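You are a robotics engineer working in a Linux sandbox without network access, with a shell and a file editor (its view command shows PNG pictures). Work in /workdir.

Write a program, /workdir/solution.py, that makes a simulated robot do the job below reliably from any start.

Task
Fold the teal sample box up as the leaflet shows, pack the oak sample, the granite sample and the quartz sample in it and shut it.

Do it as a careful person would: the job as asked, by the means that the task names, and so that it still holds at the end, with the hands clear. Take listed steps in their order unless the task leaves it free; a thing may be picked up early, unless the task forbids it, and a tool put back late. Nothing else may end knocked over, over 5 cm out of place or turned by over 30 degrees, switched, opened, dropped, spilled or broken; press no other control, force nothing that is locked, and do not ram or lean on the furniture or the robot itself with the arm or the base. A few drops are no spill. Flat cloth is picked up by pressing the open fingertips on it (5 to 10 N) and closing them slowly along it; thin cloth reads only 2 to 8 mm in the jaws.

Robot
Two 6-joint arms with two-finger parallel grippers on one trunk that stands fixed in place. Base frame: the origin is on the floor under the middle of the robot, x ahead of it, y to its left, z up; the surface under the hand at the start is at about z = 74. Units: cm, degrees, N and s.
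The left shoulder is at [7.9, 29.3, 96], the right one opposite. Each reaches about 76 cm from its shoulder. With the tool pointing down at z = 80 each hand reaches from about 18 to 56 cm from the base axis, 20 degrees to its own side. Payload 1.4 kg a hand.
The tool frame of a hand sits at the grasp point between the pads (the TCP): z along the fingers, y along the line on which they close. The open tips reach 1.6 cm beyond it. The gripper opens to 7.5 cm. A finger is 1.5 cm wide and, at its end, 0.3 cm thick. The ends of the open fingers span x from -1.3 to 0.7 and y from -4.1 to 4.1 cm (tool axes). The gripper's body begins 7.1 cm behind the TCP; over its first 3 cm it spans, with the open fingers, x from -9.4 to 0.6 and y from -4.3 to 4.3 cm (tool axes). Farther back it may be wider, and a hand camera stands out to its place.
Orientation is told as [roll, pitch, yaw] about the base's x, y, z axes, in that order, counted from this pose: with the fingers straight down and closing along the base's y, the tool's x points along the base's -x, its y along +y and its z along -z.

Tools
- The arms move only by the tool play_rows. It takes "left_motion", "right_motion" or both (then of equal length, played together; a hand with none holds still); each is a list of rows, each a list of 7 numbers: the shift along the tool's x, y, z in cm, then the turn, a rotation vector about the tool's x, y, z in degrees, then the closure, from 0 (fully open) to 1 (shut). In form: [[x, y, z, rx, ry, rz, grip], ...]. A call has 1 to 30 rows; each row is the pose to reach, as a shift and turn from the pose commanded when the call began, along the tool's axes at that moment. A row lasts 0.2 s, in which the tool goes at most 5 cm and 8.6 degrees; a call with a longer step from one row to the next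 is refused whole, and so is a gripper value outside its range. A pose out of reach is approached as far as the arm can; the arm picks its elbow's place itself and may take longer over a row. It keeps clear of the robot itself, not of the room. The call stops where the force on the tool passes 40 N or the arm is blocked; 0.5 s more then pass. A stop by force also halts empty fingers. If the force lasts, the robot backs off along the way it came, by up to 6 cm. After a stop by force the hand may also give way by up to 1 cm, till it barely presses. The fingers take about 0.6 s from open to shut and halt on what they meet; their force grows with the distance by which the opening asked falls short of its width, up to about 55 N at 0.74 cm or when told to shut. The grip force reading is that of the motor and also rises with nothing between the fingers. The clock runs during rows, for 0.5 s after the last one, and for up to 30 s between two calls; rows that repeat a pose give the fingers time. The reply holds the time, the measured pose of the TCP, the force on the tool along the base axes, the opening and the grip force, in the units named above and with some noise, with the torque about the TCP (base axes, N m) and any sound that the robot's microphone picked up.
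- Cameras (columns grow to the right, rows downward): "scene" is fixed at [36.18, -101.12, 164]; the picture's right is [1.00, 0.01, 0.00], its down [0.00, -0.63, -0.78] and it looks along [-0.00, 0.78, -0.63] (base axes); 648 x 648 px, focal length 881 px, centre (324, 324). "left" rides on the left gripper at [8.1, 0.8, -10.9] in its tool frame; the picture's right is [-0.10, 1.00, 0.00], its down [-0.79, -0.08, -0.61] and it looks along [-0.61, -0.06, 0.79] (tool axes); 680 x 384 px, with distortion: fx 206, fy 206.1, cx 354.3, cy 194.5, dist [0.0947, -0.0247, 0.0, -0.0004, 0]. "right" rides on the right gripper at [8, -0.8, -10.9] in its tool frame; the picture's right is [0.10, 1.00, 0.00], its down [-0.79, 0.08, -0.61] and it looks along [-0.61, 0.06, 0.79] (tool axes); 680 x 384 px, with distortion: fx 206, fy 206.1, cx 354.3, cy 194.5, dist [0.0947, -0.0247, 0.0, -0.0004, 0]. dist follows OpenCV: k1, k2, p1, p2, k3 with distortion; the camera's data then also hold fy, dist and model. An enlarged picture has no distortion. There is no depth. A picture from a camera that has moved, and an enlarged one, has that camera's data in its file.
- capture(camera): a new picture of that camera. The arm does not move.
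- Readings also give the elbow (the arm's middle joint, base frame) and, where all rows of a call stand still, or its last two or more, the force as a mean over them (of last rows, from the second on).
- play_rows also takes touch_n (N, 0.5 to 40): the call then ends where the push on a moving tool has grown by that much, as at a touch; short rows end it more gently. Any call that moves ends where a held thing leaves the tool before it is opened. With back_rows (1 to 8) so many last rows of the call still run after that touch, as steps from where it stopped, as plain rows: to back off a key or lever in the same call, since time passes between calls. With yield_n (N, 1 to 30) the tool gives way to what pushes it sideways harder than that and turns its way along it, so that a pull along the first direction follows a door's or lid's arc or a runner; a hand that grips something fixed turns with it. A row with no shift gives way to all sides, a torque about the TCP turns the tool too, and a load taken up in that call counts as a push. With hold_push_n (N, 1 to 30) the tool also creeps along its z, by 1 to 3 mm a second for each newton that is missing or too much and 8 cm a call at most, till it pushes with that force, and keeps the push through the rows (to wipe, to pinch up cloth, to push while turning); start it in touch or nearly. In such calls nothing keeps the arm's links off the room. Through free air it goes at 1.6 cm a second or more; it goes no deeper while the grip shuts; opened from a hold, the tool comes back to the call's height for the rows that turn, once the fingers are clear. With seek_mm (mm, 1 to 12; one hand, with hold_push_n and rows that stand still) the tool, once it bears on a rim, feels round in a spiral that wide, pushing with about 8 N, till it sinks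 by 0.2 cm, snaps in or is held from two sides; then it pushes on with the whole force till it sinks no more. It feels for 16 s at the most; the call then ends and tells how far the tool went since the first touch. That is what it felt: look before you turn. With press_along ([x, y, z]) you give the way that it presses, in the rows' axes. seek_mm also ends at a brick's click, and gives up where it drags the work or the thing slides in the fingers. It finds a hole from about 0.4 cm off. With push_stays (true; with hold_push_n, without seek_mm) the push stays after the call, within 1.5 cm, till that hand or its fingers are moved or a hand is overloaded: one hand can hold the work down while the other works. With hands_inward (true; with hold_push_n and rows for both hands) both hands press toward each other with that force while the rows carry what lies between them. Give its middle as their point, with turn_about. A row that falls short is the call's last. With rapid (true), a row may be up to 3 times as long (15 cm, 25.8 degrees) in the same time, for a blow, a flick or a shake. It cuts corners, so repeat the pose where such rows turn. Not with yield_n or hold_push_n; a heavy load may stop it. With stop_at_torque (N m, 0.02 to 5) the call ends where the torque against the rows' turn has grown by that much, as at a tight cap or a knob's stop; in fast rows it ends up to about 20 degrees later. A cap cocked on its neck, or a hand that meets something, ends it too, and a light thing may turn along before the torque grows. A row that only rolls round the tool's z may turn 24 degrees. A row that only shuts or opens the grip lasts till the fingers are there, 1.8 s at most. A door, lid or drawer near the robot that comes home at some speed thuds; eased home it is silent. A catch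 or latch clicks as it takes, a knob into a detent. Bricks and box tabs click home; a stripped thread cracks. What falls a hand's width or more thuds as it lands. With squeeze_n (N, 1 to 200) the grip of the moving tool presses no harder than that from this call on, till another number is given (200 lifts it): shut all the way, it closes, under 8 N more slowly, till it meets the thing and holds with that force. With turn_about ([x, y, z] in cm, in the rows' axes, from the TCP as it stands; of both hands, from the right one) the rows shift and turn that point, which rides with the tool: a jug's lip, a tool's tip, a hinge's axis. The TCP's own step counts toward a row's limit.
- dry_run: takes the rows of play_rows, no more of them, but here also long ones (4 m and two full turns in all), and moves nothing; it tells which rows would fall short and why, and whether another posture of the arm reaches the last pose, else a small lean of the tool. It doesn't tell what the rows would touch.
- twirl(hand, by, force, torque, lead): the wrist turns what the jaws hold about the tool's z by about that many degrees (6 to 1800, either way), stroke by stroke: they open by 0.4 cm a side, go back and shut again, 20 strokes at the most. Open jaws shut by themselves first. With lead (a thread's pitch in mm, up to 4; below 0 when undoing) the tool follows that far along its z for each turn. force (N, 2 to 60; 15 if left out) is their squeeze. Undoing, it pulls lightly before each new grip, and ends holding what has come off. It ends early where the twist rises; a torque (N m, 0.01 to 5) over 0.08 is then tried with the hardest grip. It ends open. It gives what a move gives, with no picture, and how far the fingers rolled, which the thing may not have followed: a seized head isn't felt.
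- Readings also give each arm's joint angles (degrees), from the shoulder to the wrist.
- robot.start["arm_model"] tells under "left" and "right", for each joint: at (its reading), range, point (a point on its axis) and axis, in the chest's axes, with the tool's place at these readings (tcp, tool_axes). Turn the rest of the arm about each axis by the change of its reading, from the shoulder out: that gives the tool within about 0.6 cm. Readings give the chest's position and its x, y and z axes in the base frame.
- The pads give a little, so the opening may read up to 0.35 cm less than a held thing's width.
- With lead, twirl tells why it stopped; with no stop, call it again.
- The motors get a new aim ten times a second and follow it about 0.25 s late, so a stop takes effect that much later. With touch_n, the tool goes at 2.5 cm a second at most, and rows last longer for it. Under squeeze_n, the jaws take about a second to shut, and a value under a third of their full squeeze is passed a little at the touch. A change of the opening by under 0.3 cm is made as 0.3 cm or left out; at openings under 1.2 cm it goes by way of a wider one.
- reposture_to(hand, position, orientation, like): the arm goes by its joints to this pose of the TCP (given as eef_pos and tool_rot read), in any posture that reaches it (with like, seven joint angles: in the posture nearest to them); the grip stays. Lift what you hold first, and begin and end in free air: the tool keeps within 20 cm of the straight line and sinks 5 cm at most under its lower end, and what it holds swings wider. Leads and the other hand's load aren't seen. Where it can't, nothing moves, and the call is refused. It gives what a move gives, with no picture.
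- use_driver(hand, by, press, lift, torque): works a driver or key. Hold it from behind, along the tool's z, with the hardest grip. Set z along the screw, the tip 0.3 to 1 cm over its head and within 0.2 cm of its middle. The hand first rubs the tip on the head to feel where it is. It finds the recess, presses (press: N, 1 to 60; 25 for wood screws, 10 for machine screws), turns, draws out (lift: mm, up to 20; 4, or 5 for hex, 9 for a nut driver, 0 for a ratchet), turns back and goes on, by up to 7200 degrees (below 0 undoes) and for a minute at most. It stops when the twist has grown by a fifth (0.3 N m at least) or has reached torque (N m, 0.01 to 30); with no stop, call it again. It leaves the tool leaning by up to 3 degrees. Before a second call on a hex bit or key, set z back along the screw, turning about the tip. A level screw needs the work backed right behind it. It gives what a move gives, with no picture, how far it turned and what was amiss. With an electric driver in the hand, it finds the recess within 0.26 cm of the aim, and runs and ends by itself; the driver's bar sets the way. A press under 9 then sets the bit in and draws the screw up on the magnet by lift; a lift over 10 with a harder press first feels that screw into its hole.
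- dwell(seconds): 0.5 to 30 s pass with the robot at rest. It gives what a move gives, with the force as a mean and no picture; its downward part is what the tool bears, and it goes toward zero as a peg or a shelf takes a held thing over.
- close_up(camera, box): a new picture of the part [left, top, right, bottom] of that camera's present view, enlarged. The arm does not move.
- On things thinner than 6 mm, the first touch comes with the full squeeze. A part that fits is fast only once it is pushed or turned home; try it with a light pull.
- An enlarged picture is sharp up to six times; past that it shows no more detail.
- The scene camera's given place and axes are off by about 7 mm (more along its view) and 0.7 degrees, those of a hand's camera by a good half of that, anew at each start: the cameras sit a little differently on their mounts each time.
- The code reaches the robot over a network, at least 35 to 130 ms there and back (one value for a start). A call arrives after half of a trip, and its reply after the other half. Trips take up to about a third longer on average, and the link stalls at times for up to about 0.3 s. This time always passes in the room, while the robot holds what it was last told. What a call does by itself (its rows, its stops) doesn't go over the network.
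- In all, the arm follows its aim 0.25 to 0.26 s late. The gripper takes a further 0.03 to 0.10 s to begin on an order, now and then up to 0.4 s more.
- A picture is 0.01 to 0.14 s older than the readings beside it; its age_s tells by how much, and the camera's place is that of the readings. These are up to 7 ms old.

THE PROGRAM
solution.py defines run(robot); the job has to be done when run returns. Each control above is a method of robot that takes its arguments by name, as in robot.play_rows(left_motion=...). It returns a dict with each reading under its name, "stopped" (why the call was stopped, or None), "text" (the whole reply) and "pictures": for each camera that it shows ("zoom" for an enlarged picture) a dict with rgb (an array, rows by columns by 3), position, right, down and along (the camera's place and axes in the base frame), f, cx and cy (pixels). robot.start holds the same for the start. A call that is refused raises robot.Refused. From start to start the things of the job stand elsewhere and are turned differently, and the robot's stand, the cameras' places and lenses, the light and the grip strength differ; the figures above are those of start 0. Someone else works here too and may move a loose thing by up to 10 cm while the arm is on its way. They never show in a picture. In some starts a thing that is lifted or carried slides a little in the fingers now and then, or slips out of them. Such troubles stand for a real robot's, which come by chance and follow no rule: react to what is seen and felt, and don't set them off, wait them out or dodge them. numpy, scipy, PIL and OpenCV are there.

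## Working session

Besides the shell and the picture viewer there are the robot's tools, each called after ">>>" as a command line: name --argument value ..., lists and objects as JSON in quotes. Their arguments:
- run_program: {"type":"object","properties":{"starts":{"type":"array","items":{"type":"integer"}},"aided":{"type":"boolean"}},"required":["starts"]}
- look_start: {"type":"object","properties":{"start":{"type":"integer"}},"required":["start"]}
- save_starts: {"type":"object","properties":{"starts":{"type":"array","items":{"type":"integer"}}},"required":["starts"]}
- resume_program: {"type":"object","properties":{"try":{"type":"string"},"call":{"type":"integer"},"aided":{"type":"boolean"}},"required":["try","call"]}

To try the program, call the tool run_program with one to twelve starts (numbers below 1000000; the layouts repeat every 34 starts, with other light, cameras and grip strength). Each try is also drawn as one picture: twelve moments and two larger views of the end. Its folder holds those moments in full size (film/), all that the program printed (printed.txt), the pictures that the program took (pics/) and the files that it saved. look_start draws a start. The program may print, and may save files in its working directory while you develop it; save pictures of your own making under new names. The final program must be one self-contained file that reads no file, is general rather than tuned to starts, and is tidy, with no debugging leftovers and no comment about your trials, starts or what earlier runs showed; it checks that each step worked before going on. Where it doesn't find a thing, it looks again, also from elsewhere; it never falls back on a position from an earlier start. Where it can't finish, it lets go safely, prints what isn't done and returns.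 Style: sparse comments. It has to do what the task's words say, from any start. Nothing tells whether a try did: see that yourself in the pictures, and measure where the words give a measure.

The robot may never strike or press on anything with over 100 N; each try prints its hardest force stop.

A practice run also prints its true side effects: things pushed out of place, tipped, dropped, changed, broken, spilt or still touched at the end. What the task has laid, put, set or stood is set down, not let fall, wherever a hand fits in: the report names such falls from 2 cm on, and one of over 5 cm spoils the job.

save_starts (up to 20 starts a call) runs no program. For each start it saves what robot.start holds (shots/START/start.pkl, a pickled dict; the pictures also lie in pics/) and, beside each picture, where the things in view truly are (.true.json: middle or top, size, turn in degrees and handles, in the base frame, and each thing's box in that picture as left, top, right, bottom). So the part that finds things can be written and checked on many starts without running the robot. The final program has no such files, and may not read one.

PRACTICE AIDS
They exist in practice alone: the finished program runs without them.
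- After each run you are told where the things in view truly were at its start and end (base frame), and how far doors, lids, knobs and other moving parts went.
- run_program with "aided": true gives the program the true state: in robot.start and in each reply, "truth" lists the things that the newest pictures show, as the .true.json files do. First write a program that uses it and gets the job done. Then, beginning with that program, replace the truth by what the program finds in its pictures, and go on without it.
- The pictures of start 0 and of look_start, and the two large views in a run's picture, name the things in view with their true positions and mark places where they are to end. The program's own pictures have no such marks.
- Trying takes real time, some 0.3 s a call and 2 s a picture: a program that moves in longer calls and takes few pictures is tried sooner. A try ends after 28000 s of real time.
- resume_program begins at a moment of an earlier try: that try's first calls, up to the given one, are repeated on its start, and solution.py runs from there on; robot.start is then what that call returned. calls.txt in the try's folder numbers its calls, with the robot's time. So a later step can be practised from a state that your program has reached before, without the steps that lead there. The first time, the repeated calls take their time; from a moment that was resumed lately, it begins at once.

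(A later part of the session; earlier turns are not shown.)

```bash
cd /workdir && cat job.py packing.py dev.py solution.py
```

```text
from packing import *

# ---- The job

SIDES = 'left side', 'right side'
STARTED = 15


class Job(Packer):
    def carry_out(self, move):
        try:
            next(move, None)
        except Trouble as trouble:
            self.log('trouble:', trouble)  #dev
            self.let_go()
        self.survey()
        if self.lost:
            self.find_samples(self.lost)
            self.lost = []

    def let_go(self):
        for arm in self.arms:
            if not arm.at(arm.parked) and not arm.at(arm.aside):
                self.release(arm, 5, 0 if arm.width > .15 else None)

    def fits(self, poses, outline):
        """Whether the box lies safely on the table, clear of the robot and the leaflet."""
        points = placed(outline, poses)
        return (points[..., 0].mean(-1) > self.edge + 4) & (points[..., 0].min(-1) > 10) & (self.leaflet_gap(points) > .8)

    def stations(self, handy):
        """Poses for the box, those like the handy one first. That one is meant for a box with its lid to the left."""
        x, y, yaw = handy
        if cosd(self.box.pose[2]) < 0:
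            y, yaw = -y, 180 - yaw
        offsets = grid(np.arange(-12, 14, 1.5), np.arange(-24, 25, 3), np.arange(-60, 61, 7.5))
        poses = [x, y, self.box.pose[2] + wrap(yaw - self.box.pose[2])] + offsets[np.argsort(norm(offsets / [1, 2, 6]))]
        return poses[self.fits(poses, self.outline)]

    def work(self, what, pending, handy, tries=12):
        """Makes moves until none is pending; slides the box elsewhere when none can be made where it stands."""
        enough = .3
        for _ in range(tries):
            moves = pending(self.box)
            if not moves:
                return
            plans = [move(self.box) for move in moves]
            margins = [next(plan) for plan in plans]
            self.log(what, [(move.func.__name__, move.keywords.get('name')) for move in moves], np.array(margins))  #dev
            if max(margins) > enough:
                self.carry_out(plans[np.argmax(margins)])
                enough = .3
            else:
                self.bring_box(self.station(moves, handy))
                enough = -.3
        if pending(self.box):
            raise Trouble(what)

    def station(self, moves, handy):
        found = []
        for pose in self.stations(handy)[:500]:
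            margins = np.array([next(move(self.box.moved(pose))) for move in moves])
            if found or margins.max() > 0:
                found.append((min(margins.max(), 1.2) + .3 * (margins > .7).sum() - .02 * len(found), pose))
            if len(found) > (5 if max(found, default=[0], key=lambda f: f[0])[0] > 1.3 else 60):
                break
        if not found:
            raise Trouble('no place was found to work on the box')
        self.log('station', *max(found, key=lambda f: f[0]), len(found))  #dev
        return max(found, key=lambda f: f[0])[1]

    def way_to(self, goal):
        """The next pose on the way to the goal, and a panel to slide the box by."""
        box, outline = self.box, self.outline
        names = [name for name in SIDES + ('inner wall', 'flap') if name in SIDES or box.angle['front wall'] < 10]
        for raised in (True, False):
            for share, back in ((1, 0), (.6, 0), (.5, 3), (.3, 0), (.5, 6), (0, 4)):
                pose = box.pose + share * (goal - box.pose) - [back, 0, 0]
                if self.leaflet_gap(placed(outline, np.linspace(box.pose, pose, 6)[1:])).min() < 0:
                    continue
                options = []
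                for name in names:
                    if (box.angle[name] > STARTED) == raised:
                        margin = next(self.slide(box if raised else box.folded({name: 20}), name, pose))
                        options.append((min(margin, 1 if raised else next(self.crease(box, name)), 1) + box.angle[name] / 900, name))
                if options and max(options)[0] > .1:
                    return pose, max(options)[1]
        raise Trouble('the box cannot be moved')

    def bring_box(self, goal):
        for _ in range(8):
            pose, name = self.way_to(goal)
            path = placed(self.outline, np.r_[np.linspace(self.box.pose, pose, 6), [goal]])
            in_way = [sample for sample, at in self.loose.items() if sample_gap(at, path[1:-1]).min() < 1 or sample_gap(at, path[-1]) < 3]
            self.log('bring', pose, name, in_way)  #dev
            if in_way:
                self.put_aside(in_way[0], path.reshape(-1, 3))
                continue
            move = self.slide(self.box, name, pose) if self.box.angle[name] > STARTED else self.crease(self.box, name)
            next(move)
            self.carry_out(move)
            if norm((self.box.pose - goal) / [1, 1.5, 4]) < 1.5:
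                return
        raise Trouble('the box cannot be moved')

    def put_aside(self, name, taken):
        places, around = self.places, placed(rectangle(7, 4.5, 0), self.places)
        others = np.concatenate([taken] + [placed(rectangle(5, 2.3, 0), at) for other, at in self.loose.items() if other != name])
        gaps = np.array([sample_gap(place, others) for place in places])
        free = (gaps > 5) & (self.leaflet_gap(around) > 3) & (around[..., 0].min(-1) > self.edge)
        cost = (norm(places[:, :2] - self.loose[name][:2]) / 40 - np.minimum(gaps, 16) / 6 - np.minimum(np.abs(places[:, 1]), 48) / 15)[free]
        chosen = np.argsort(cost)[:150]
        move = self.carry(self.box, name, places[free][chosen], cost[chosen])
        if not len(chosen) or next(move) < 0:
            raise Trouble(f'the {name} sample is in the way')
        self.carry_out(move)
        self.log('aside', name, self.loose[name])  #dev

    def bends(self, names, least, top, dwell=0):
        def pending(box):
            return [partial(self.tuck_ear, name=name, top=top, dwell=dwell) if kind(name) == 'ear' else
                    partial(self.sweep, name=name, top=top, dwell=dwell) if box.angle[name] > STARTED else partial(self.crease, name=name)
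                    for name in names if box.angle[name] < least]
        return pending

    def front_wall(self, box):
        if box.angle['front wall'] > 80 and box.angle['wall top'] > 45:
            return [] if self.latched else [partial(self.latch)]
        if box.angle['inner wall'] < STARTED:
            return [partial(self.crease, name='inner wall')]
        leaning = [name for name in SIDES if box.angle[name] < 89.5 and name not in self.squared]
        return [partial(self.square, name=name) for name in leaning] or [partial(self.roll)]

    def square(self, box, name):
        """Sets a side upright, so that its ear lies low enough for the front wall to roll over it."""
        move = self.slide(box, name, angle=93)
        yield next(move)
        next(move, None)
        self.squared.add(name)

    def fold(self):
        self.work('raising the sides', self.bends(SIDES, 88.5, 160, 3), (39, 0, 22))
        self.mark('sides')  #dev
        self.work('turning the front ears in', self.bends(('left front ear', 'right front ear'), 84, 155), (38, 0, 15))
        self.mark('ears')  #dev
        self.work('rolling the front wall', self.front_wall, (39, 2, 10), 7)
        self.mark('wall')  #dev
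        self.work('turning the back ears in', self.bends(('left back ear', 'right back ear'), 84, 155), (37, 2, -22))
        self.work('raising the wings', self.bends(('left wing', 'right wing'), 86, 160), (35, -8, -18))
        self.work('raising the flap', self.bends(('flap',), 62, 125), (35, -8, -18))
        self.mark('folded')  #dev

    def packing(self, box):
        slots = in_room(box, SLOTS)
        for name, pose in list(self.loose.items()):
            for i, slot in enumerate(slots):
                if (apart(slot, pose) < [2, .9, 10]).all():
                    self.packed[name] = i
                    del self.loose[name]
        free = [i for i in range(len(slots)) if i not in self.packed.values()]
        goals = slots[[0] if 0 in free else free]
        return [partial(self.carry, name=name, goals=goals) for name in SAMPLES if name in self.loose][:1]

    def closing(self, box):
        slope = box.angle['back wall'] + box.angle['lid']
        if slope > 174:
            return []
        return [partial(self.shut if box.point('lid', 0, 28.35)[2] > TABLE + 2.5 else self.lift_lid)]

    def finish(self):
        self.fold()
        self.find_samples(SAMPLES)
        self.work('packing the samples', self.packing, (38, -2, -5))
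        self.mark('packed')  #dev
        self.work('shutting the lid', self.closing, (38, -2, -5), 7)
from moves import *

# ---- Packing and shutting

SLOTS = np.array([[0, .3, 90], [-5.5, .3, 90], [5.5, .3, 90]])
LID = [{'back wall': wall, 'lid': lid} for wall, lid in [*grid(range(0, 91, 15), range(0, 91, 15)), (7, 5)]]


def in_room(box, poses):
    return np.c_[box.point('floor', *poses[:, :2].T)[:, :2], poses[:, 2] + box.pose[2]]


def apart(a, b):
    """From one pose of a sample to another: along it, across it, and the turn."""
    return np.abs(np.r_[((b - a) @ turn(Z, a[2]))[:2], wrap(2 * (b - a)[2]) / 2])


class Packer(Folder):
    def glance(self, arm, name, guess):
        """Where a hand that hovers over a sample sees it."""
        views = self.look(arm, placed(rectangle(9, 7, 1), guess))
        score, pose = find_sample(views, name, guess + grid(np.arange(-4, 5, 2), np.arange(-4, 5, 2), (-30, 0, 30)))
        self.log('glance %.2f' % score, name, pose, apart(guess, pose), self.robot.truth.get(name + ' sample', {}).get('centre'))  #dev
        return pose if score > .7 else None

    def carry(self, box, name, goals, costs=0):
        """Takes a sample by its width and sets it down in the best of the given poses."""
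        start = self.loose[name]
        goal, here, there, pitch = grid(range(len(goals)), (0, 180), (0, 180), np.arange(-40, 41, 10)).T
        goals, costs = goals[goal.astype(int)], (costs + np.zeros(len(goals)))[goal.astype(int)]
        ends = np.stack([start + np.outer(here, Z), goals + np.outer(there, Z)], 1)[:, [0, 0, 1, 1]]
        R = turn(Z, ends[..., 2]) @ DOWN @ turn(Y, pitch[:, None])
        points = ends * [1, 1, 0] + np.outer(TABLE + np.array([4.5, .7, 8, .9]), Z)
        slabs = self.slabs(box, spared=[name])
        stroke = best(Stroke(arm, R, points, grip=.27, cost=np.abs(pitch) / 20 + costs, slabs=slabs) for arm in self.arms)
        yield stroke.margin
        arm, (above, pick, over, put), goal = stroke.arm, stroke.q, goals[stroke.choice]
        wide = room_gap(arm.balls(pick, 0), slabs) > 0
        self.go(arm, above, 0 if wide else .17, squeeze_n=30)
        self.settle(arm, above)
        seen = self.glance(arm, name, start)
        if seen is None or (apart(start, seen) > [1.2, .7, 9]).any():
            self.lost = [name] * (seen is None)
            self.loose[name] = start if seen is None else seen
            raise Trouble(f'the {name} sample is not where it was')
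        self.lost = [name]
        self.must({arm: [arm.q + pick - above]}, speed=1.5)
        self.settle(arm, pick, .35)
        self.jaws(arm, 1, 6)
        self.tell(arm, 'grip', stroke.points[1])  #dev
        self.check_grip(arm)
        self.must({arm: [arm.raised(pick, 8)]}, speed=2, carrying=True)
        self.check_grip(arm)
        self.go(arm, over, speed=3, carrying=True)
        self.settle(arm, over, carrying=True)
        low = arm.raised(put, 2.4)
        self.must({arm: [arm.q + low - over]}, speed=1.5, carrying=True)
        self.settle(arm, low, carrying=True)
        self.check_grip(arm)
        self.must({arm: [arm.q + arm.raised(put, -1.3) - low]}, speed=1, carrying=True)
        self.tell(arm, 'put', stroke.points[3])  #dev
        self.play({arm: [arm.q + arm.raised(put, -.3) - arm.raised(put, -1.3)]}, rest=0)
        self.jaws(arm, .28)
        self.must({arm: [arm.raised(put, 2), over]}, speed=2, rest=0)
        self.jaws(arm, 0)
        seen = self.glance(arm, name, goal)
        if seen is not None:
            self.loose[name], self.lost = seen, []

    def check_grip(self, arm):
        if not 4.1 < arm.width < 4.9:
            raise Trouble('the sample is not held')

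    def lift_lid(self, box, top=50):
        """Lifts the lid by a wing, so that it stays far enough off the table for a finger to get under."""
        axis = box.crease('back wall')[1]
        angle = np.r_[0, np.linspace(0, top, 5), top / 2, top / 2]
        swung = box.folded({'back wall': .75 * angle, 'lid': .25 * angle})
        leans = np.tile(np.arange(-30, 11, 10.), 2)
        R = turn(axis, leans[:, None] + angle) @ (turn(Z, box.pose[2] + np.repeat([90, 270], 5)) @ DOWN)[:, None]
        slabs = self.slabs(swung, ['lid'], ['left wing', 'right wing'])
        stroke = best(Stroke(arm, R, swung.point('lid', u, 23.5, np.array([5.3, *[1.6] * 6, 6])), grip=.55, cost=np.abs(leans + 20) / 30, slabs=slabs)
                      for arm in self.arms for u in (-9.2, 9.2))
        yield stroke.margin
        self.stirred = [LID, any_angle('left wing', 60), any_angle('right wing', 60)]
        arm, q = stroke.arm, stroke.q
        self.go(arm, q[0], .55, squeeze_n=15)
        self.settle(arm, q[0])
        self.confirm(arm)
        self.must({arm: [arm.q + q[1] - q[0]]}, speed=1.5)
        self.jaws(arm, 1, 5)
        self.tell(arm, 'grip', stroke.points[1])  #dev
        self.must({arm: q[2:7]}, speed=2, spin=5)
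        self.jaws(arm, .55)
        self.must({arm: q[7:]}, speed=2, rest=0)

    def shut(self, box):
        """One hand swings the lid over and down while the other tucks the flap in behind the front wall."""
        _, axis, out, up = box.crease('back wall')
        wall = np.maximum([0, 0, 30, 50, 70, 85, 90, 90, 90, 90, 90, 90], min(box.angle['back wall'], 90))
        lid = np.maximum([0, 0, 16, 26, 30, 32, 42, 55, 65, 75, 82, 92], min(box.angle['lid'], 55))
        swung, slope = box.folded({'back wall': wall, 'lid': lid}), wall + lid
        tips = np.where((slope < 60)[:, None], swung.point('lid', 0, 28.35) - 2 * Z - .3 * out,
                        swung.point('lid', 0, np.interp(slope, [60, 130], [26, 22]), -.5))
        tips[0] += 2 * out
        tips[:, 2] = np.maximum(tips[:, 2], TABLE + .6)
        forces = -arc(out, up, slope)[1] * np.r_[0, 0, np.interp(slope[2:], [0, 60, 155, 165, 172, 182], [0, 1.5, 2.5, 4, 6, 14])][:, None]
        R = turn(axis, -np.interp(slope, [0, 90], [30, 20])) @ leaning([0, 15])[:, None]
        cost, slabs = 2 * np.maximum(R[:, 0, :, 0] @ out, 0) + tilt_of(R[:, -1]) / 30, self.slabs(swung, ['lid', 'flap'])
        swings = [Stroke(arm, R, tips + axis * s, forces, cost=cost + abs(s) / 10, slabs=slabs) for arm in self.arms for s in (-4, 0, 4)]

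        flap = min(box.angle['flap'], 100)
        tucked = box.folded({'back wall': 90, 'lid': np.array([65, 65, 65, 75, 79, 79]), 'flap': np.array([flap, flap, 112, 108, 104, 104])})
        tips = tucked.point('flap', 0, 28.35 + np.array([2.4, 2.4, 2.4, 2.2, 1.8, 1.8]), -.5)
        tips[0] -= 2.5 * out
        tips[-1] += Z - 3 * out
        R = turn(axis, 30) @ leaning([0, 15])
        R = R[R[:, :, 0] @ out > -.3]
        cost, slabs = bulge(R, out, 3) + tilt_of(R) / 30, self.slabs(tucked, hanging_on('front wall') + ['lid', 'flap'])
        pairs = [(swing, Stroke(swing.arm.other, R, tips + axis * s, np.outer([0, 0, 3, 3, 3, 0], out), cost=cost + abs(s) / 10, slabs=slabs,
                                avoid=[balls[8:-1] for balls in swing.swept])) for swing in swings if swing.margin > -.5 for s in (-4, 0, 4)]
        if not pairs:
            yield -1
        swing, tuck = max(pairs, key=lambda pair: pair[0].score + pair[1].score)
        yield min(swing.margin, tuck.margin)
        self.stirred = [LID, any_angle('flap', 0)]
        arm, helper = swing.arm, tuck.arm
        self.go(arm, swing.q[0], 1, squeeze_n=200)
        self.settle(arm, swing.q[0], .4)
        self.confirm(arm)
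        self.must({arm: swing.command[1:9]}, speed=2)
        self.tell(arm, 'swung', swing.points[8]); self.peek()  #dev
        self.box = box.folded({'back wall': 90, 'lid': 60})
        self.go(helper, tuck.q[0], 1, squeeze_n=200)
        self.settle(helper, tuck.q[0])
        self.must({helper: tuck.command[1:3]}, speed=1)
        self.tell(helper, 'tuck', tuck.points[2]); self.peek()  #dev
        for i in (0, 1):
            self.must({arm: [swing.command[9 + i]], helper: [tuck.command[3 + i]]}, speed=.6)
            self.tell(arm, 'lower', swing.points[9 + i]); self.tell(helper, 'tuck', tuck.points[3 + i]); self.peek()  #dev
        self.must({helper: [tuck.q[-1]]}, speed=1.5, rest=0)
        self.go(helper, helper.parked, 0)
        self.must({arm: swing.command[-1:]}, speed=1)
        self.tell(arm, 'pressed', swing.points[-1]); self.peek()  #dev
        self.release(arm, 6)
"""dev: Job with logging, truth comparison and checkpoints"""
from rig import *
from job import *
import traceback
SHORT=lambda n:''.join(w[0] for w in n.split())
class Dev(Job):
    slow=0
    def __init__(s,robot,resume=None):
        s.f=open('log.txt','w')
        if resume:
            n,start,state,truth=pickle.load(open(resume,'rb'));tap=Tap(robot);tap.start=start;tap.n=n;tap.truth={**truth,**tap.truth}
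            s.squared=set();s.__dict__.update(state);s.robot=tap;s.reply=robot.start
        else:super().__init__(Tap(robot))
        s.robot.out=s.log;s.story=[]
    def log(s,*a):
        t=' '.join(('%.1f'%x if isinstance(x,(float,np.floating)) else str(x)) for x in a);t=t.replace('np.float64','').replace('array','')
        print(s.robot.n,t,file=s.f,flush=True)
        if t.startswith('trouble'):s.story.append('['+t[9:]+']')
    def picture(s,arm,window):
        v=super().picture(arm,window);s.robot.shots.append((s.robot.n,arm and arm.name,arm and arm.width,arm and (arm.order.copy(),arm.force.copy())));pickle.dump(s.robot.shots,open('shots.pkl','wb'));return v
    def tell(s,arm,tag,*more):
        s.log('   ',tag,arm.name[0],'tip',arm.tip(),'rpy',to_rpy(arm.forward(arm.now)[1]).round(0),'F',arm.force,'w %.2f'%arm.width,*more)
    def truly(s,keys=None):
        if 'teal sample box' not in s.robot.truth:return ''
        t=s.robot.true_box();return 'TRUE %s '%t.pose+' '.join('%s %.0f'%(SHORT(k),t.angle[k]) for k in keys or HINGES if abs(t.angle[k])>2)
    def seen(s,box,shares):
        s.log('  seen %.2f'%shares['all'],box.pose,' '.join('%s %.0f(%.1f)'%(SHORT(k),v,shares[k]) for k,v in box.angle.items() if abs(v)>3),s.truly())
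    def peek(s,name='front wall',half=13):
        H=s.box.crease(name)[0];s.look(None,H+grid((-half,half),(-half,half),(0,5)));s.log('      ',s.truly())
    def carry_out(s,move):
        L=move.gi_frame.f_locals;op=move.__name__;name=L.get('name') or '';n=s.robot.n;s.log('>',op,name)
        super().carry_out(move)
        s.story.append('(%.0f,%.0f,%.0f)'%tuple(s.box.pose) if op=='slide' else '%s-%s%s'%(op[:2],SHORT(name),'=%.0f'%s.box.angle[name] if name in HINGES else ''))
    def mark(s,tag):
        start={**s.robot.start}
        pickle.dump((s.robot.n,start,{k:v for k,v in s.__dict__.items() if k not in('robot','f','reply','views','story')},s.robot.truth),open(tag+'.pkl','wb'));s.log('CHECKPOINT',tag);s.story.append('<%s@%d>'%(tag,s.robot.n))
    def guard(s,f):
        try:f()
        except Trouble as t:s.story.append('FAILED: %s'%t)
        except Exception:traceback.print_exc()
        print(' '.join(s.story))
import sys;sys.path.insert(0,'/workdir')
from dev import *
def run(robot):
    j=Dev(robot,'/workdir/runs/064_start25/sides.pkl');j.slow=1
    def f():
        j.work('turning the front ears in', j.bends(('left front ear', 'right front ear'), 84, 155), (38, 0, 15),3)
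        j.mark('ears')
        j.work('rolling the front wall', j.front_wall, (39, 2, 10), 6)
        j.mark('wall')
    j.guard(f)
```

```bash
cd /workdir && cat arms.py survey.py
```

```text
from room import *

# ---- Moving


def leaning(tilts, yaw_step=20):
    """Tool rotations: every yaw, leaning every way by the given angles."""
    leans = [turn(heading(a), t) for t in tilts for a in range(0, 360 if t else 1, 30)]
    return (np.array(leans)[:, None] @ turn(Z, np.arange(0, 360, yaw_step)) @ DOWN).reshape(-1, 3, 3)


def tilt_of(R):
    return np.degrees(np.arccos(np.clip(-R[..., 2, 2], -1, 1)))


def bulge(R, toward, depth):
    """How far the lowest centimetres of the shut fingers stand out from their tip in a direction."""
    points = OUTLINE @ np.swapaxes(R, -1, -2)
    return np.where(points[..., 2] < depth, dot(points, toward[..., None, :]), 0).max(-1)


class Stroke:
    """The best of many ways to lead a point of the tool along a path; it can be done if margin > 0."""

    def __init__(self, arm, rotations, points, forces=(0, 0, 0), on_tool=TIP, grip=1, cost=0, slabs=(), avoid=None):
        R = rotations if rotations.ndim == 4 else rotations[:, None]
        points = np.asarray(points, float) + np.zeros((len(R), 1, 1))
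        q = arm.reach(points, R + np.zeros(points.shape + (3,)), on_tool)
        margin, cost = arm.slack(q).min(-1) / 4, cost + np.zeros(len(R))
        merit = lambda margin, cost: np.minimum(margin, 2) + 3 * np.minimum(margin - 1, 0) - cost
        order = np.argsort(-merit(margin, cost))
        self.arm, self.score, self.margin = arm, -np.inf, min(margin.max(), -1)
        for part in np.array_split(order, len(order) // 60 + 1):
            part = part[(margin[part] > -.5) & (merit(margin[part], cost[part]) > self.score)]
            if not len(part):
                continue
            command = arm.loaded(q[part], points[part], np.broadcast_to(forces, points.shape)[part])
            true, told = arm.balls(q[part], grip), arm.told(command, grip)
            room = np.minimum(margin[part], np.minimum(arm.slack(command) / 4, trunk_gap(told) + .5).min(-1))
            left = room > -.5
            if left.any():
                room[left] = np.minimum(room[left], room_gap(true[left], slabs).min(-1) + 1)
                left = room > -.5
            if avoid is not None and left.any():
                room[left] = np.minimum(room[left], np.minimum(arm_gap(true[left], avoid[0]), arm_gap(told[left], avoid[1])).min(-1) - .5)
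            i = np.argmax(merit(room, cost[part]))
            if merit(room, cost[part])[i] > self.score and room[i] > -.5:
                self.score, self.margin, self.choice = merit(room, cost[part])[i], room[i], part[i]
                self.q, self.points, self.command, self.swept = q[part[i]], points[part[i]], command[i], (true[i], told[i])
                self.R = arm.forward(self.q)[1]


def best(strokes):
    return max(strokes, key=lambda stroke: stroke.score)


def route(arm, start, goal, slabs, grip, other):
    """The least gap and the joint angles of a way through the air, coming down from above."""
    best = None
    for clear in (7, 12, 20):
        ends = [arm.raised(q, max(TABLE + clear - arm.forward(q)[0][2], 0)) for q in (start, goal)]
        for via in ([], [np.r_[arm.parked[:3], ends[1][3:]]], [arm.parked]):
            way = [ends[0], *via, ends[1]]
            q = np.concatenate([np.linspace(a, b, 14) for a, b in zip(way, way[1:])])
            told = arm.told(np.r_[q, np.linspace(ends[1], goal, 4)], grip)
            gap = min(trunk_gap(told[:-4]).min() + .5, room_gap(arm.balls(q, grip), slabs).min() - .5, arm_gap(told, other).min() - .5)
            if best is None or gap > best[0]:
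                best = gap, way + [goal]
            if gap > 1:
                return best
    return best


class Body:
    """The robot's two arms and its cameras."""

    def __init__(self, robot):
        self.robot, self.reply = robot, robot.start
        self.arms = left, right = Arm('left', robot.start), Arm('right', robot.start)
        left.other, right.other = right, left
        self.scene = View(robot.start['pictures']['scene'])

    def take(self, reply):
        self.reply = reply
        for arm in self.arms:
            arm.read(reply)

    def rows(self, arm, path, grips, speed, spin):
        rows, now = [], np.r_[arm.q, arm.grip if np.ndim(grips) else grips]
        for goal in np.c_[path, np.broadcast_to(grips, len(path))]:
            for count in range(1, 300):
                between = np.linspace(now, goal, count + 1)
                p, R = arm.nominal.forward(between[:, :6] - arm.offset)
                if norm(np.diff(p, axis=0)).max() <= speed and norm(rotvec(np.swapaxes(R[:-1], 1, 2) @ R[1:])).max() <= spin:
                    break
            rows += list(between[1:])
            now = goal
        return rows

    def play(self, paths, grip=None, speed=4., spin=8., rest=2, carrying=False, **options):
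        """Leads the arms through lists of joint angles; False if a stop or a limit cut it short."""
        rows = {arm: self.rows(arm, path, arm.grip if grip is None else grip, speed, spin) for arm, path in paths.items()}
        count = max(map(len, rows.values())) + rest
        rows = {arm: np.array(r + r[-1:] * (count - len(r))) for arm, r in rows.items()}
        for first in range(0, count, 30):
            part, motion = {arm: r[first:first + 30] for arm, r in rows.items()}, {}
            for arm, r in part.items():
                (p0, R0), (p, R) = arm.nominal.forward(arm.order), arm.nominal.forward(r[:, :6] - arm.offset)
                motion[arm.name + '_motion'] = np.c_[(p - p0) @ R0, rotvec(R0.T @ R), r[:, 6].clip(0, 1)].tolist()
            self.take(self.robot.play_rows(**motion, **options))
            stop, text = self.reply['stopped'] or '', self.reply['text']
            for arm, r in part.items():
                arm.order, arm.grip = r[-1, :6] - arm.offset, r[-1, 6]
            if not stop and 'short by' not in text:
                continue
            for arm in self.arms:
                arm.unsure = True
                if arm in part or f'({arm.name} hand)' in stop:
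                    arm.order = arm.reading
            row = re.search(r'in row (\d+)', text)
            if carrying or not row or 'left the tool' not in text:
                return False
            left = {arm: r[min(first + int(row[1]), count - 1):] for arm, r in rows.items()}
            return self.play({arm: r[:, :6] for arm, r in left.items()}, next(iter(left.values()))[:, 6], speed, spin, 0, **options)
        return True

    def jaws(self, arm, grip, rest=3, **options):
        return self.play({arm: [arm.q]}, grip, rest=rest, **options)

    def settle(self, arm, goal, near=.2, **options):
        """Takes up the slack of the joints until the tip stands where it should."""
        for _ in range(4):
            if norm(arm.tip() - arm.tip(q=goal)) > near:
                self.play({arm: [arm.q + np.clip(.8 * (goal - arm.now), -2, 2)]}, **options)

    def bear(self, arm, point, force):
        """Corrects the command until the hand is felt to exert the force at the point."""
        for _ in range(4):
            error = arm.loaded(arm.now, point, force) - arm.now - arm.give(arm.now, arm.tip(0 * Z), -arm.force, -100 * arm.torque)
            twist = 100 * arm.torque + np.cross(arm.tip(0 * Z) - point, arm.force)
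            if norm(twist[:2]) > 20 or norm((arm.force + force)[:2]) > 2:
                self.play({arm: [arm.q + np.clip(error, -4, 4)]})

    def anchor(self, arm):
        """Sets the commanded pose anew after a stop has left it in doubt."""
        if arm.unsure:
            p, R = arm.nominal.forward(arm.order)
            angles = Rotation.from_matrix(R @ DOWN).as_euler('xyz', degrees=True)
            self.take(self.robot.reposture_to(hand=arm.name, position=p.tolist(), orientation=angles.tolist(), like=arm.joints))
            arm.unsure = False

    def picture(self, arm, window):
        view = View(self.robot.close_up(camera=arm.name if arm else 'scene', box=[int(v) for v in window])['pictures']['zoom'], arm)
        if not arm:
            view.given, view.spread = (self.scene.at, self.scene.R), self.scene.spread
            view.place()
        return view

    def look(self, arm, points, tiles=1):
        """Enlarged pictures of the points, from a hand's camera or, with no arm, the scene's."""
        given = self.robot.start['pictures'][arm.name if arm else 'scene']
        at, R = self.scene.at, self.scene.R
        if arm:
            p, tool = arm.forward(arm.now)
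            at, R = p + tool @ arm.mount[0], tool @ arm.mount[1]
        d = (points - at) @ R
        d = d[d[:, 2] > .3 * norm(d)]
        xy = d[:, :2] / d[:, 2:]
        r2, (k1, k2) = dot(xy, xy)[:, None].clip(0, 3), given.get('dist', (0, 0))[:2]
        size = np.array(given['rgb'].shape[1::-1])
        pixels = np.clip([given['cx'], given['cy']] + given['f'] * xy * (1 + k1 * r2 + k2 * r2 ** 2), 0, size)
        if len(pixels) < 2:
            return []
        parts = np.array_split(pixels[np.argsort(pixels[:, np.ptp(pixels / size, axis=0).argmax()])], tiles)
        cuts = [np.r_[part, following[:1]] for part, following in zip(parts, parts[1:] + parts[-1:])]
        return [self.picture(arm, np.r_[np.maximum(c.min(0) - size / 24, 0), np.minimum(c.max(0) + size / 24, size)]) for c in cuts]
from arms import *

# ---- Knowing where things are

COARSE, FINE = (4, 4, 3, 2, 1.2, .7, .4, .3, .3), (1.5, 1, .6, .4, .3, .3)
ANYWHERE = grid(np.arange(17, 79, 2), np.arange(-66, 63, 2), np.arange(0, 180, 30))


def sample_gap(pose, points):
    """Least distance over the table from a sample to the points."""
    d = np.abs((points * [1, 1, 0] - pose * [1, 1, 0]) @ turn(Z, pose[2]))[..., :2] - SAMPLE[:2]
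    return norm(np.maximum(d, 0)).min(-1)


class Surveyor(Body):
    def __init__(self, robot):
        super().__init__(robot)
        self.box, self.loose, self.packed = Box([40, 0, 0]), {}, {}
        self.squared = set()
        self.stirred, self.lost, self.doubted, self.latched = [], [], False, False

    def slabs(self, box=None, touched=(), spared=()):
        """What the arms must keep off; for a box in another place, samples in its way count as gone."""
        box = box or self.box
        leaning = turn(Z, self.leaflet[2]) @ turn(Y, LEAFLET_LEAN)
        found = [(np.r_[self.leaflet[:2], TABLE] + leaning[:, 2] * LEAFLET[2], leaning, LEAFLET + [1.4, 1.4, 0], ALL)]
        for name, pose in self.loose.items():
            if name not in spared and (np.array_equal(box.pose, self.box.pose) or sample_gap(pose, placed(self.outline, box.pose)) > 3):
                found.append((np.r_[pose[:2], TABLE + 1], turn(Z, pose[2]), SAMPLE + [1, 1, 1], ALL))
        return found + box.slabs(touched, spared)

    def leaflet_gap(self, points):
        depth, across, up = np.moveaxis((points - np.r_[self.leaflet[:2], TABLE]) @ turn(Z, self.leaflet[2]), -1, 0)
        return np.maximum(up * np.tan(np.radians(LEAFLET_LEAN)) - depth, np.abs(across) - LEAFLET[1]).min(-1)

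    def way(self, arm, q, grip):
        other = arm.other
        return route(arm, arm.q, q, self.slabs(), grip, other.told(np.array([other.q, other.now]), other.grip))

    def go(self, arm, q, grip=None, **options):
        grip, other = arm.grip if grip is None else grip, arm.other
        if other.at(other.parked) and arm_gap(arm.balls(q, grip), other.balls(other.q, 0)) < 10:
            self.play({other: [other.aside]}, rest=0)
        gap, way = self.way(arm, q, grip)
        if gap < .3: self.log('route gap %.1f' % gap)  #dev
        if not self.play({arm: way}, grip, **options):
            raise Trouble('the way was blocked')

    def park(self):
        for arm in sorted(self.arms, key=lambda arm: (arm.at(arm.aside), -self.way(arm, arm.parked, 0)[0])):
            if not arm.at(arm.parked):
                self.go(arm, arm.parked, 0)
            self.anchor(arm)

    def overview(self, aside=0):
        """Steep pictures of the whole table."""
        views = []
        for x, z, pitch in ((29, 96.5, 5), (43, 101, -12), (51, 104, -27)):
            self.play({arm: [arm.reach(np.array([x, (32 + aside) * arm.side, z]), turn(Y, pitch) @ DOWN)] for arm in self.arms}, 0, rest=3)
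            views += [self.picture(arm, (left, 0, left + 320, 181)) for arm in self.arms for left in (40, 350)]
        self.play({arm: [arm.parked] for arm in self.arms})
        return views

    def tour(self, arm, count=7):
        """Pictures of the flat blank from postures as unlike as can be."""
        middle = self.box.point('floor', 0, 6)
        R = leaning([15, 32], 30)[:, None]
        tips = grid((28, 35, 42), middle[1] + np.arange(-12, 13, 8), (TABLE + 7, TABLE + 14))
        lens = tips + apply(R, arm.mount[0] - TIP)
        ray = apply(R, [-.35, 0, 1])
        aimed = (norm(lens + ray * ((TABLE - lens[..., 2]) / ray[..., 2])[..., None] - middle) < 13) & (ray[..., 2] < -.6)
        q = arm.reach(tips, R + 0 * lens[..., None])[aimed]
        q = q[arm.slack(q) > 10]
        B = arm.balls(q, 0)
        free = (trunk_gap(B) > 3) & (arm_gap(B, arm.other.balls(arm.other.q, 0)) > 4) & (room_gap(B, self.slabs()) > 3)
        q, chosen, views = q[free], [arm.parked], []
        for _ in range(count):
            chosen.append(q[np.argmax(norm((q[:, None] - chosen) / [40, 40, 40, 30, 25, 90]).min(1))])
        for pose in sorted(chosen[1:], key=lambda pose: pose[5]):
            self.go(arm, pose, 0, rest=3)
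            views.append(self.picture(arm, (140, 10, 570, 253)))
        self.park()
        return views

    def study(self):
        """Finds the blank and, from pictures of it, how the arms truly stand; then all the rest."""
        for aside in (0, 8, -8):
            chart = self.overview(aside)
            for arm in self.arms:
                arm.table_colour = table_colour([view for view in chart if view.arm is arm])
            self.leaflet = find_leaflet(chart)[1]
            views = chart + [self.picture(None, (0, 0, *self.scene.rgb.shape[1::-1]))]
            spots = grid(np.arange(22, 62, 3), np.arange(-36, 37, 3), np.arange(-90, 90, 12))
            guesses = [find_box(chart, self.box, spots + [0, 0, yaw]) for yaw in (0, 180)]
            if self.calibrate(views, max(guesses, key=lambda guess: self.calibrate(views, guess))) < .4:
                continue
            tours = {arm: self.tour(arm) for arm in self.arms}
            fingertips = {arm: find_fingertips(tours[arm]) for arm in self.arms}
            self.box, shares = fit(self.box, sum(tours.values(), views), COARSE, {}, 2, fingertips)
            self.log('study %.2f' % shares['all'], self.box.pose, *[arm.errors for arm in self.arms])  #dev
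            if shares['all'] > .5:
                self.scene.slip, self.scene.spread = views[-1].slip, np.repeat([.2, .1], 3)
                self.scene.place()
                self.leaflet, self.edge, self.places = find_leaflet(chart)[1], find_table_edge(chart), find_places(chart)
                return self.find_samples(SAMPLES, chart)
        raise Trouble('the flat box was not found')

    def calibrate(self, views, guess):
        for arm in self.arms:
            arm.errors = np.zeros(15)
        for view in views:
            view.slip = np.zeros(6)
        self.box, shares = fit(guess, views, COARSE, {}, 4, dict.fromkeys(self.arms, ()))
        return shares['all']

    def find_samples(self, names, views=None):
        poses = ANYWHERE[self.leaflet_gap(placed(rectangle(5, 2.3, 1), ANYWHERE)) > -1]
        for aside in (0, 8, -8, 16):
            views = views or self.overview(aside)
            found = {name: find_sample(views, name, poses) for name in names}
            self.log('samples', found, 'leaflet', self.leaflet, 'edge', self.edge)  #dev
            self.loose.update({name: pose for name, (score, pose) in found.items() if score > .9})
            names, views = [name for name in names if found[name][0] <= .9], None
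            if not names:
                return
        raise Trouble(f'the {names[0]} sample was not found')

    @property
    def outline(self):
        """Points all over the box, were it at the origin."""
        return spread_over(self.box.moved([0, 0, 0]))

    def survey(self):
        """Measures the box anew, the folds just worked on over their whole range."""
        self.park()
        views, box = [], self.box
        for aside in (None, 0, 8):
            if aside is not None:
                views = self.overview(aside)
                box = find_box(views, box, self.box.pose + grid(np.arange(-18, 19, 3), np.arange(-18, 19, 3), np.arange(-60, 61, 10)))
            around = np.r_[box.corners(), box.corners() * [1, 1, 0] + (TABLE + 5) * Z]
            views += [view for arm in self.arms for view in self.look(arm, around, 2)] + self.look(None, around)
            box = fit(box, views, COARSE, {}, 3)[0]
            for states in self.stirred:
                box = scan(box, views, states, 2 if len(states[0]) > 1 else .7)
            box, shares = fit(box, views, FINE, dict.fromkeys(HINGES, 6))
            self.seen(box, shares)  #dev
            if shares['all'] > .4:
                self.box, self.stirred = box, []
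                return
        raise Trouble('the box was lost from view')

    def confirm(self, arm):
        """A last look before touching the box, in case it was moved."""
        around = self.box.corners()
        seen, shares = fit(self.box, self.look(arm, around) + self.look(None, around), FINE, {})
        self.log('confirm %.2f' % shares['all'], seen.pose - self.box.pose)  #dev
        self.doubted = not self.doubted and (shares['all'] < .3 or norm((seen.pose - self.box.pose) / [1, 1, 4]) > .7)
        if self.doubted:
            raise Trouble('the box is not where it was')
```

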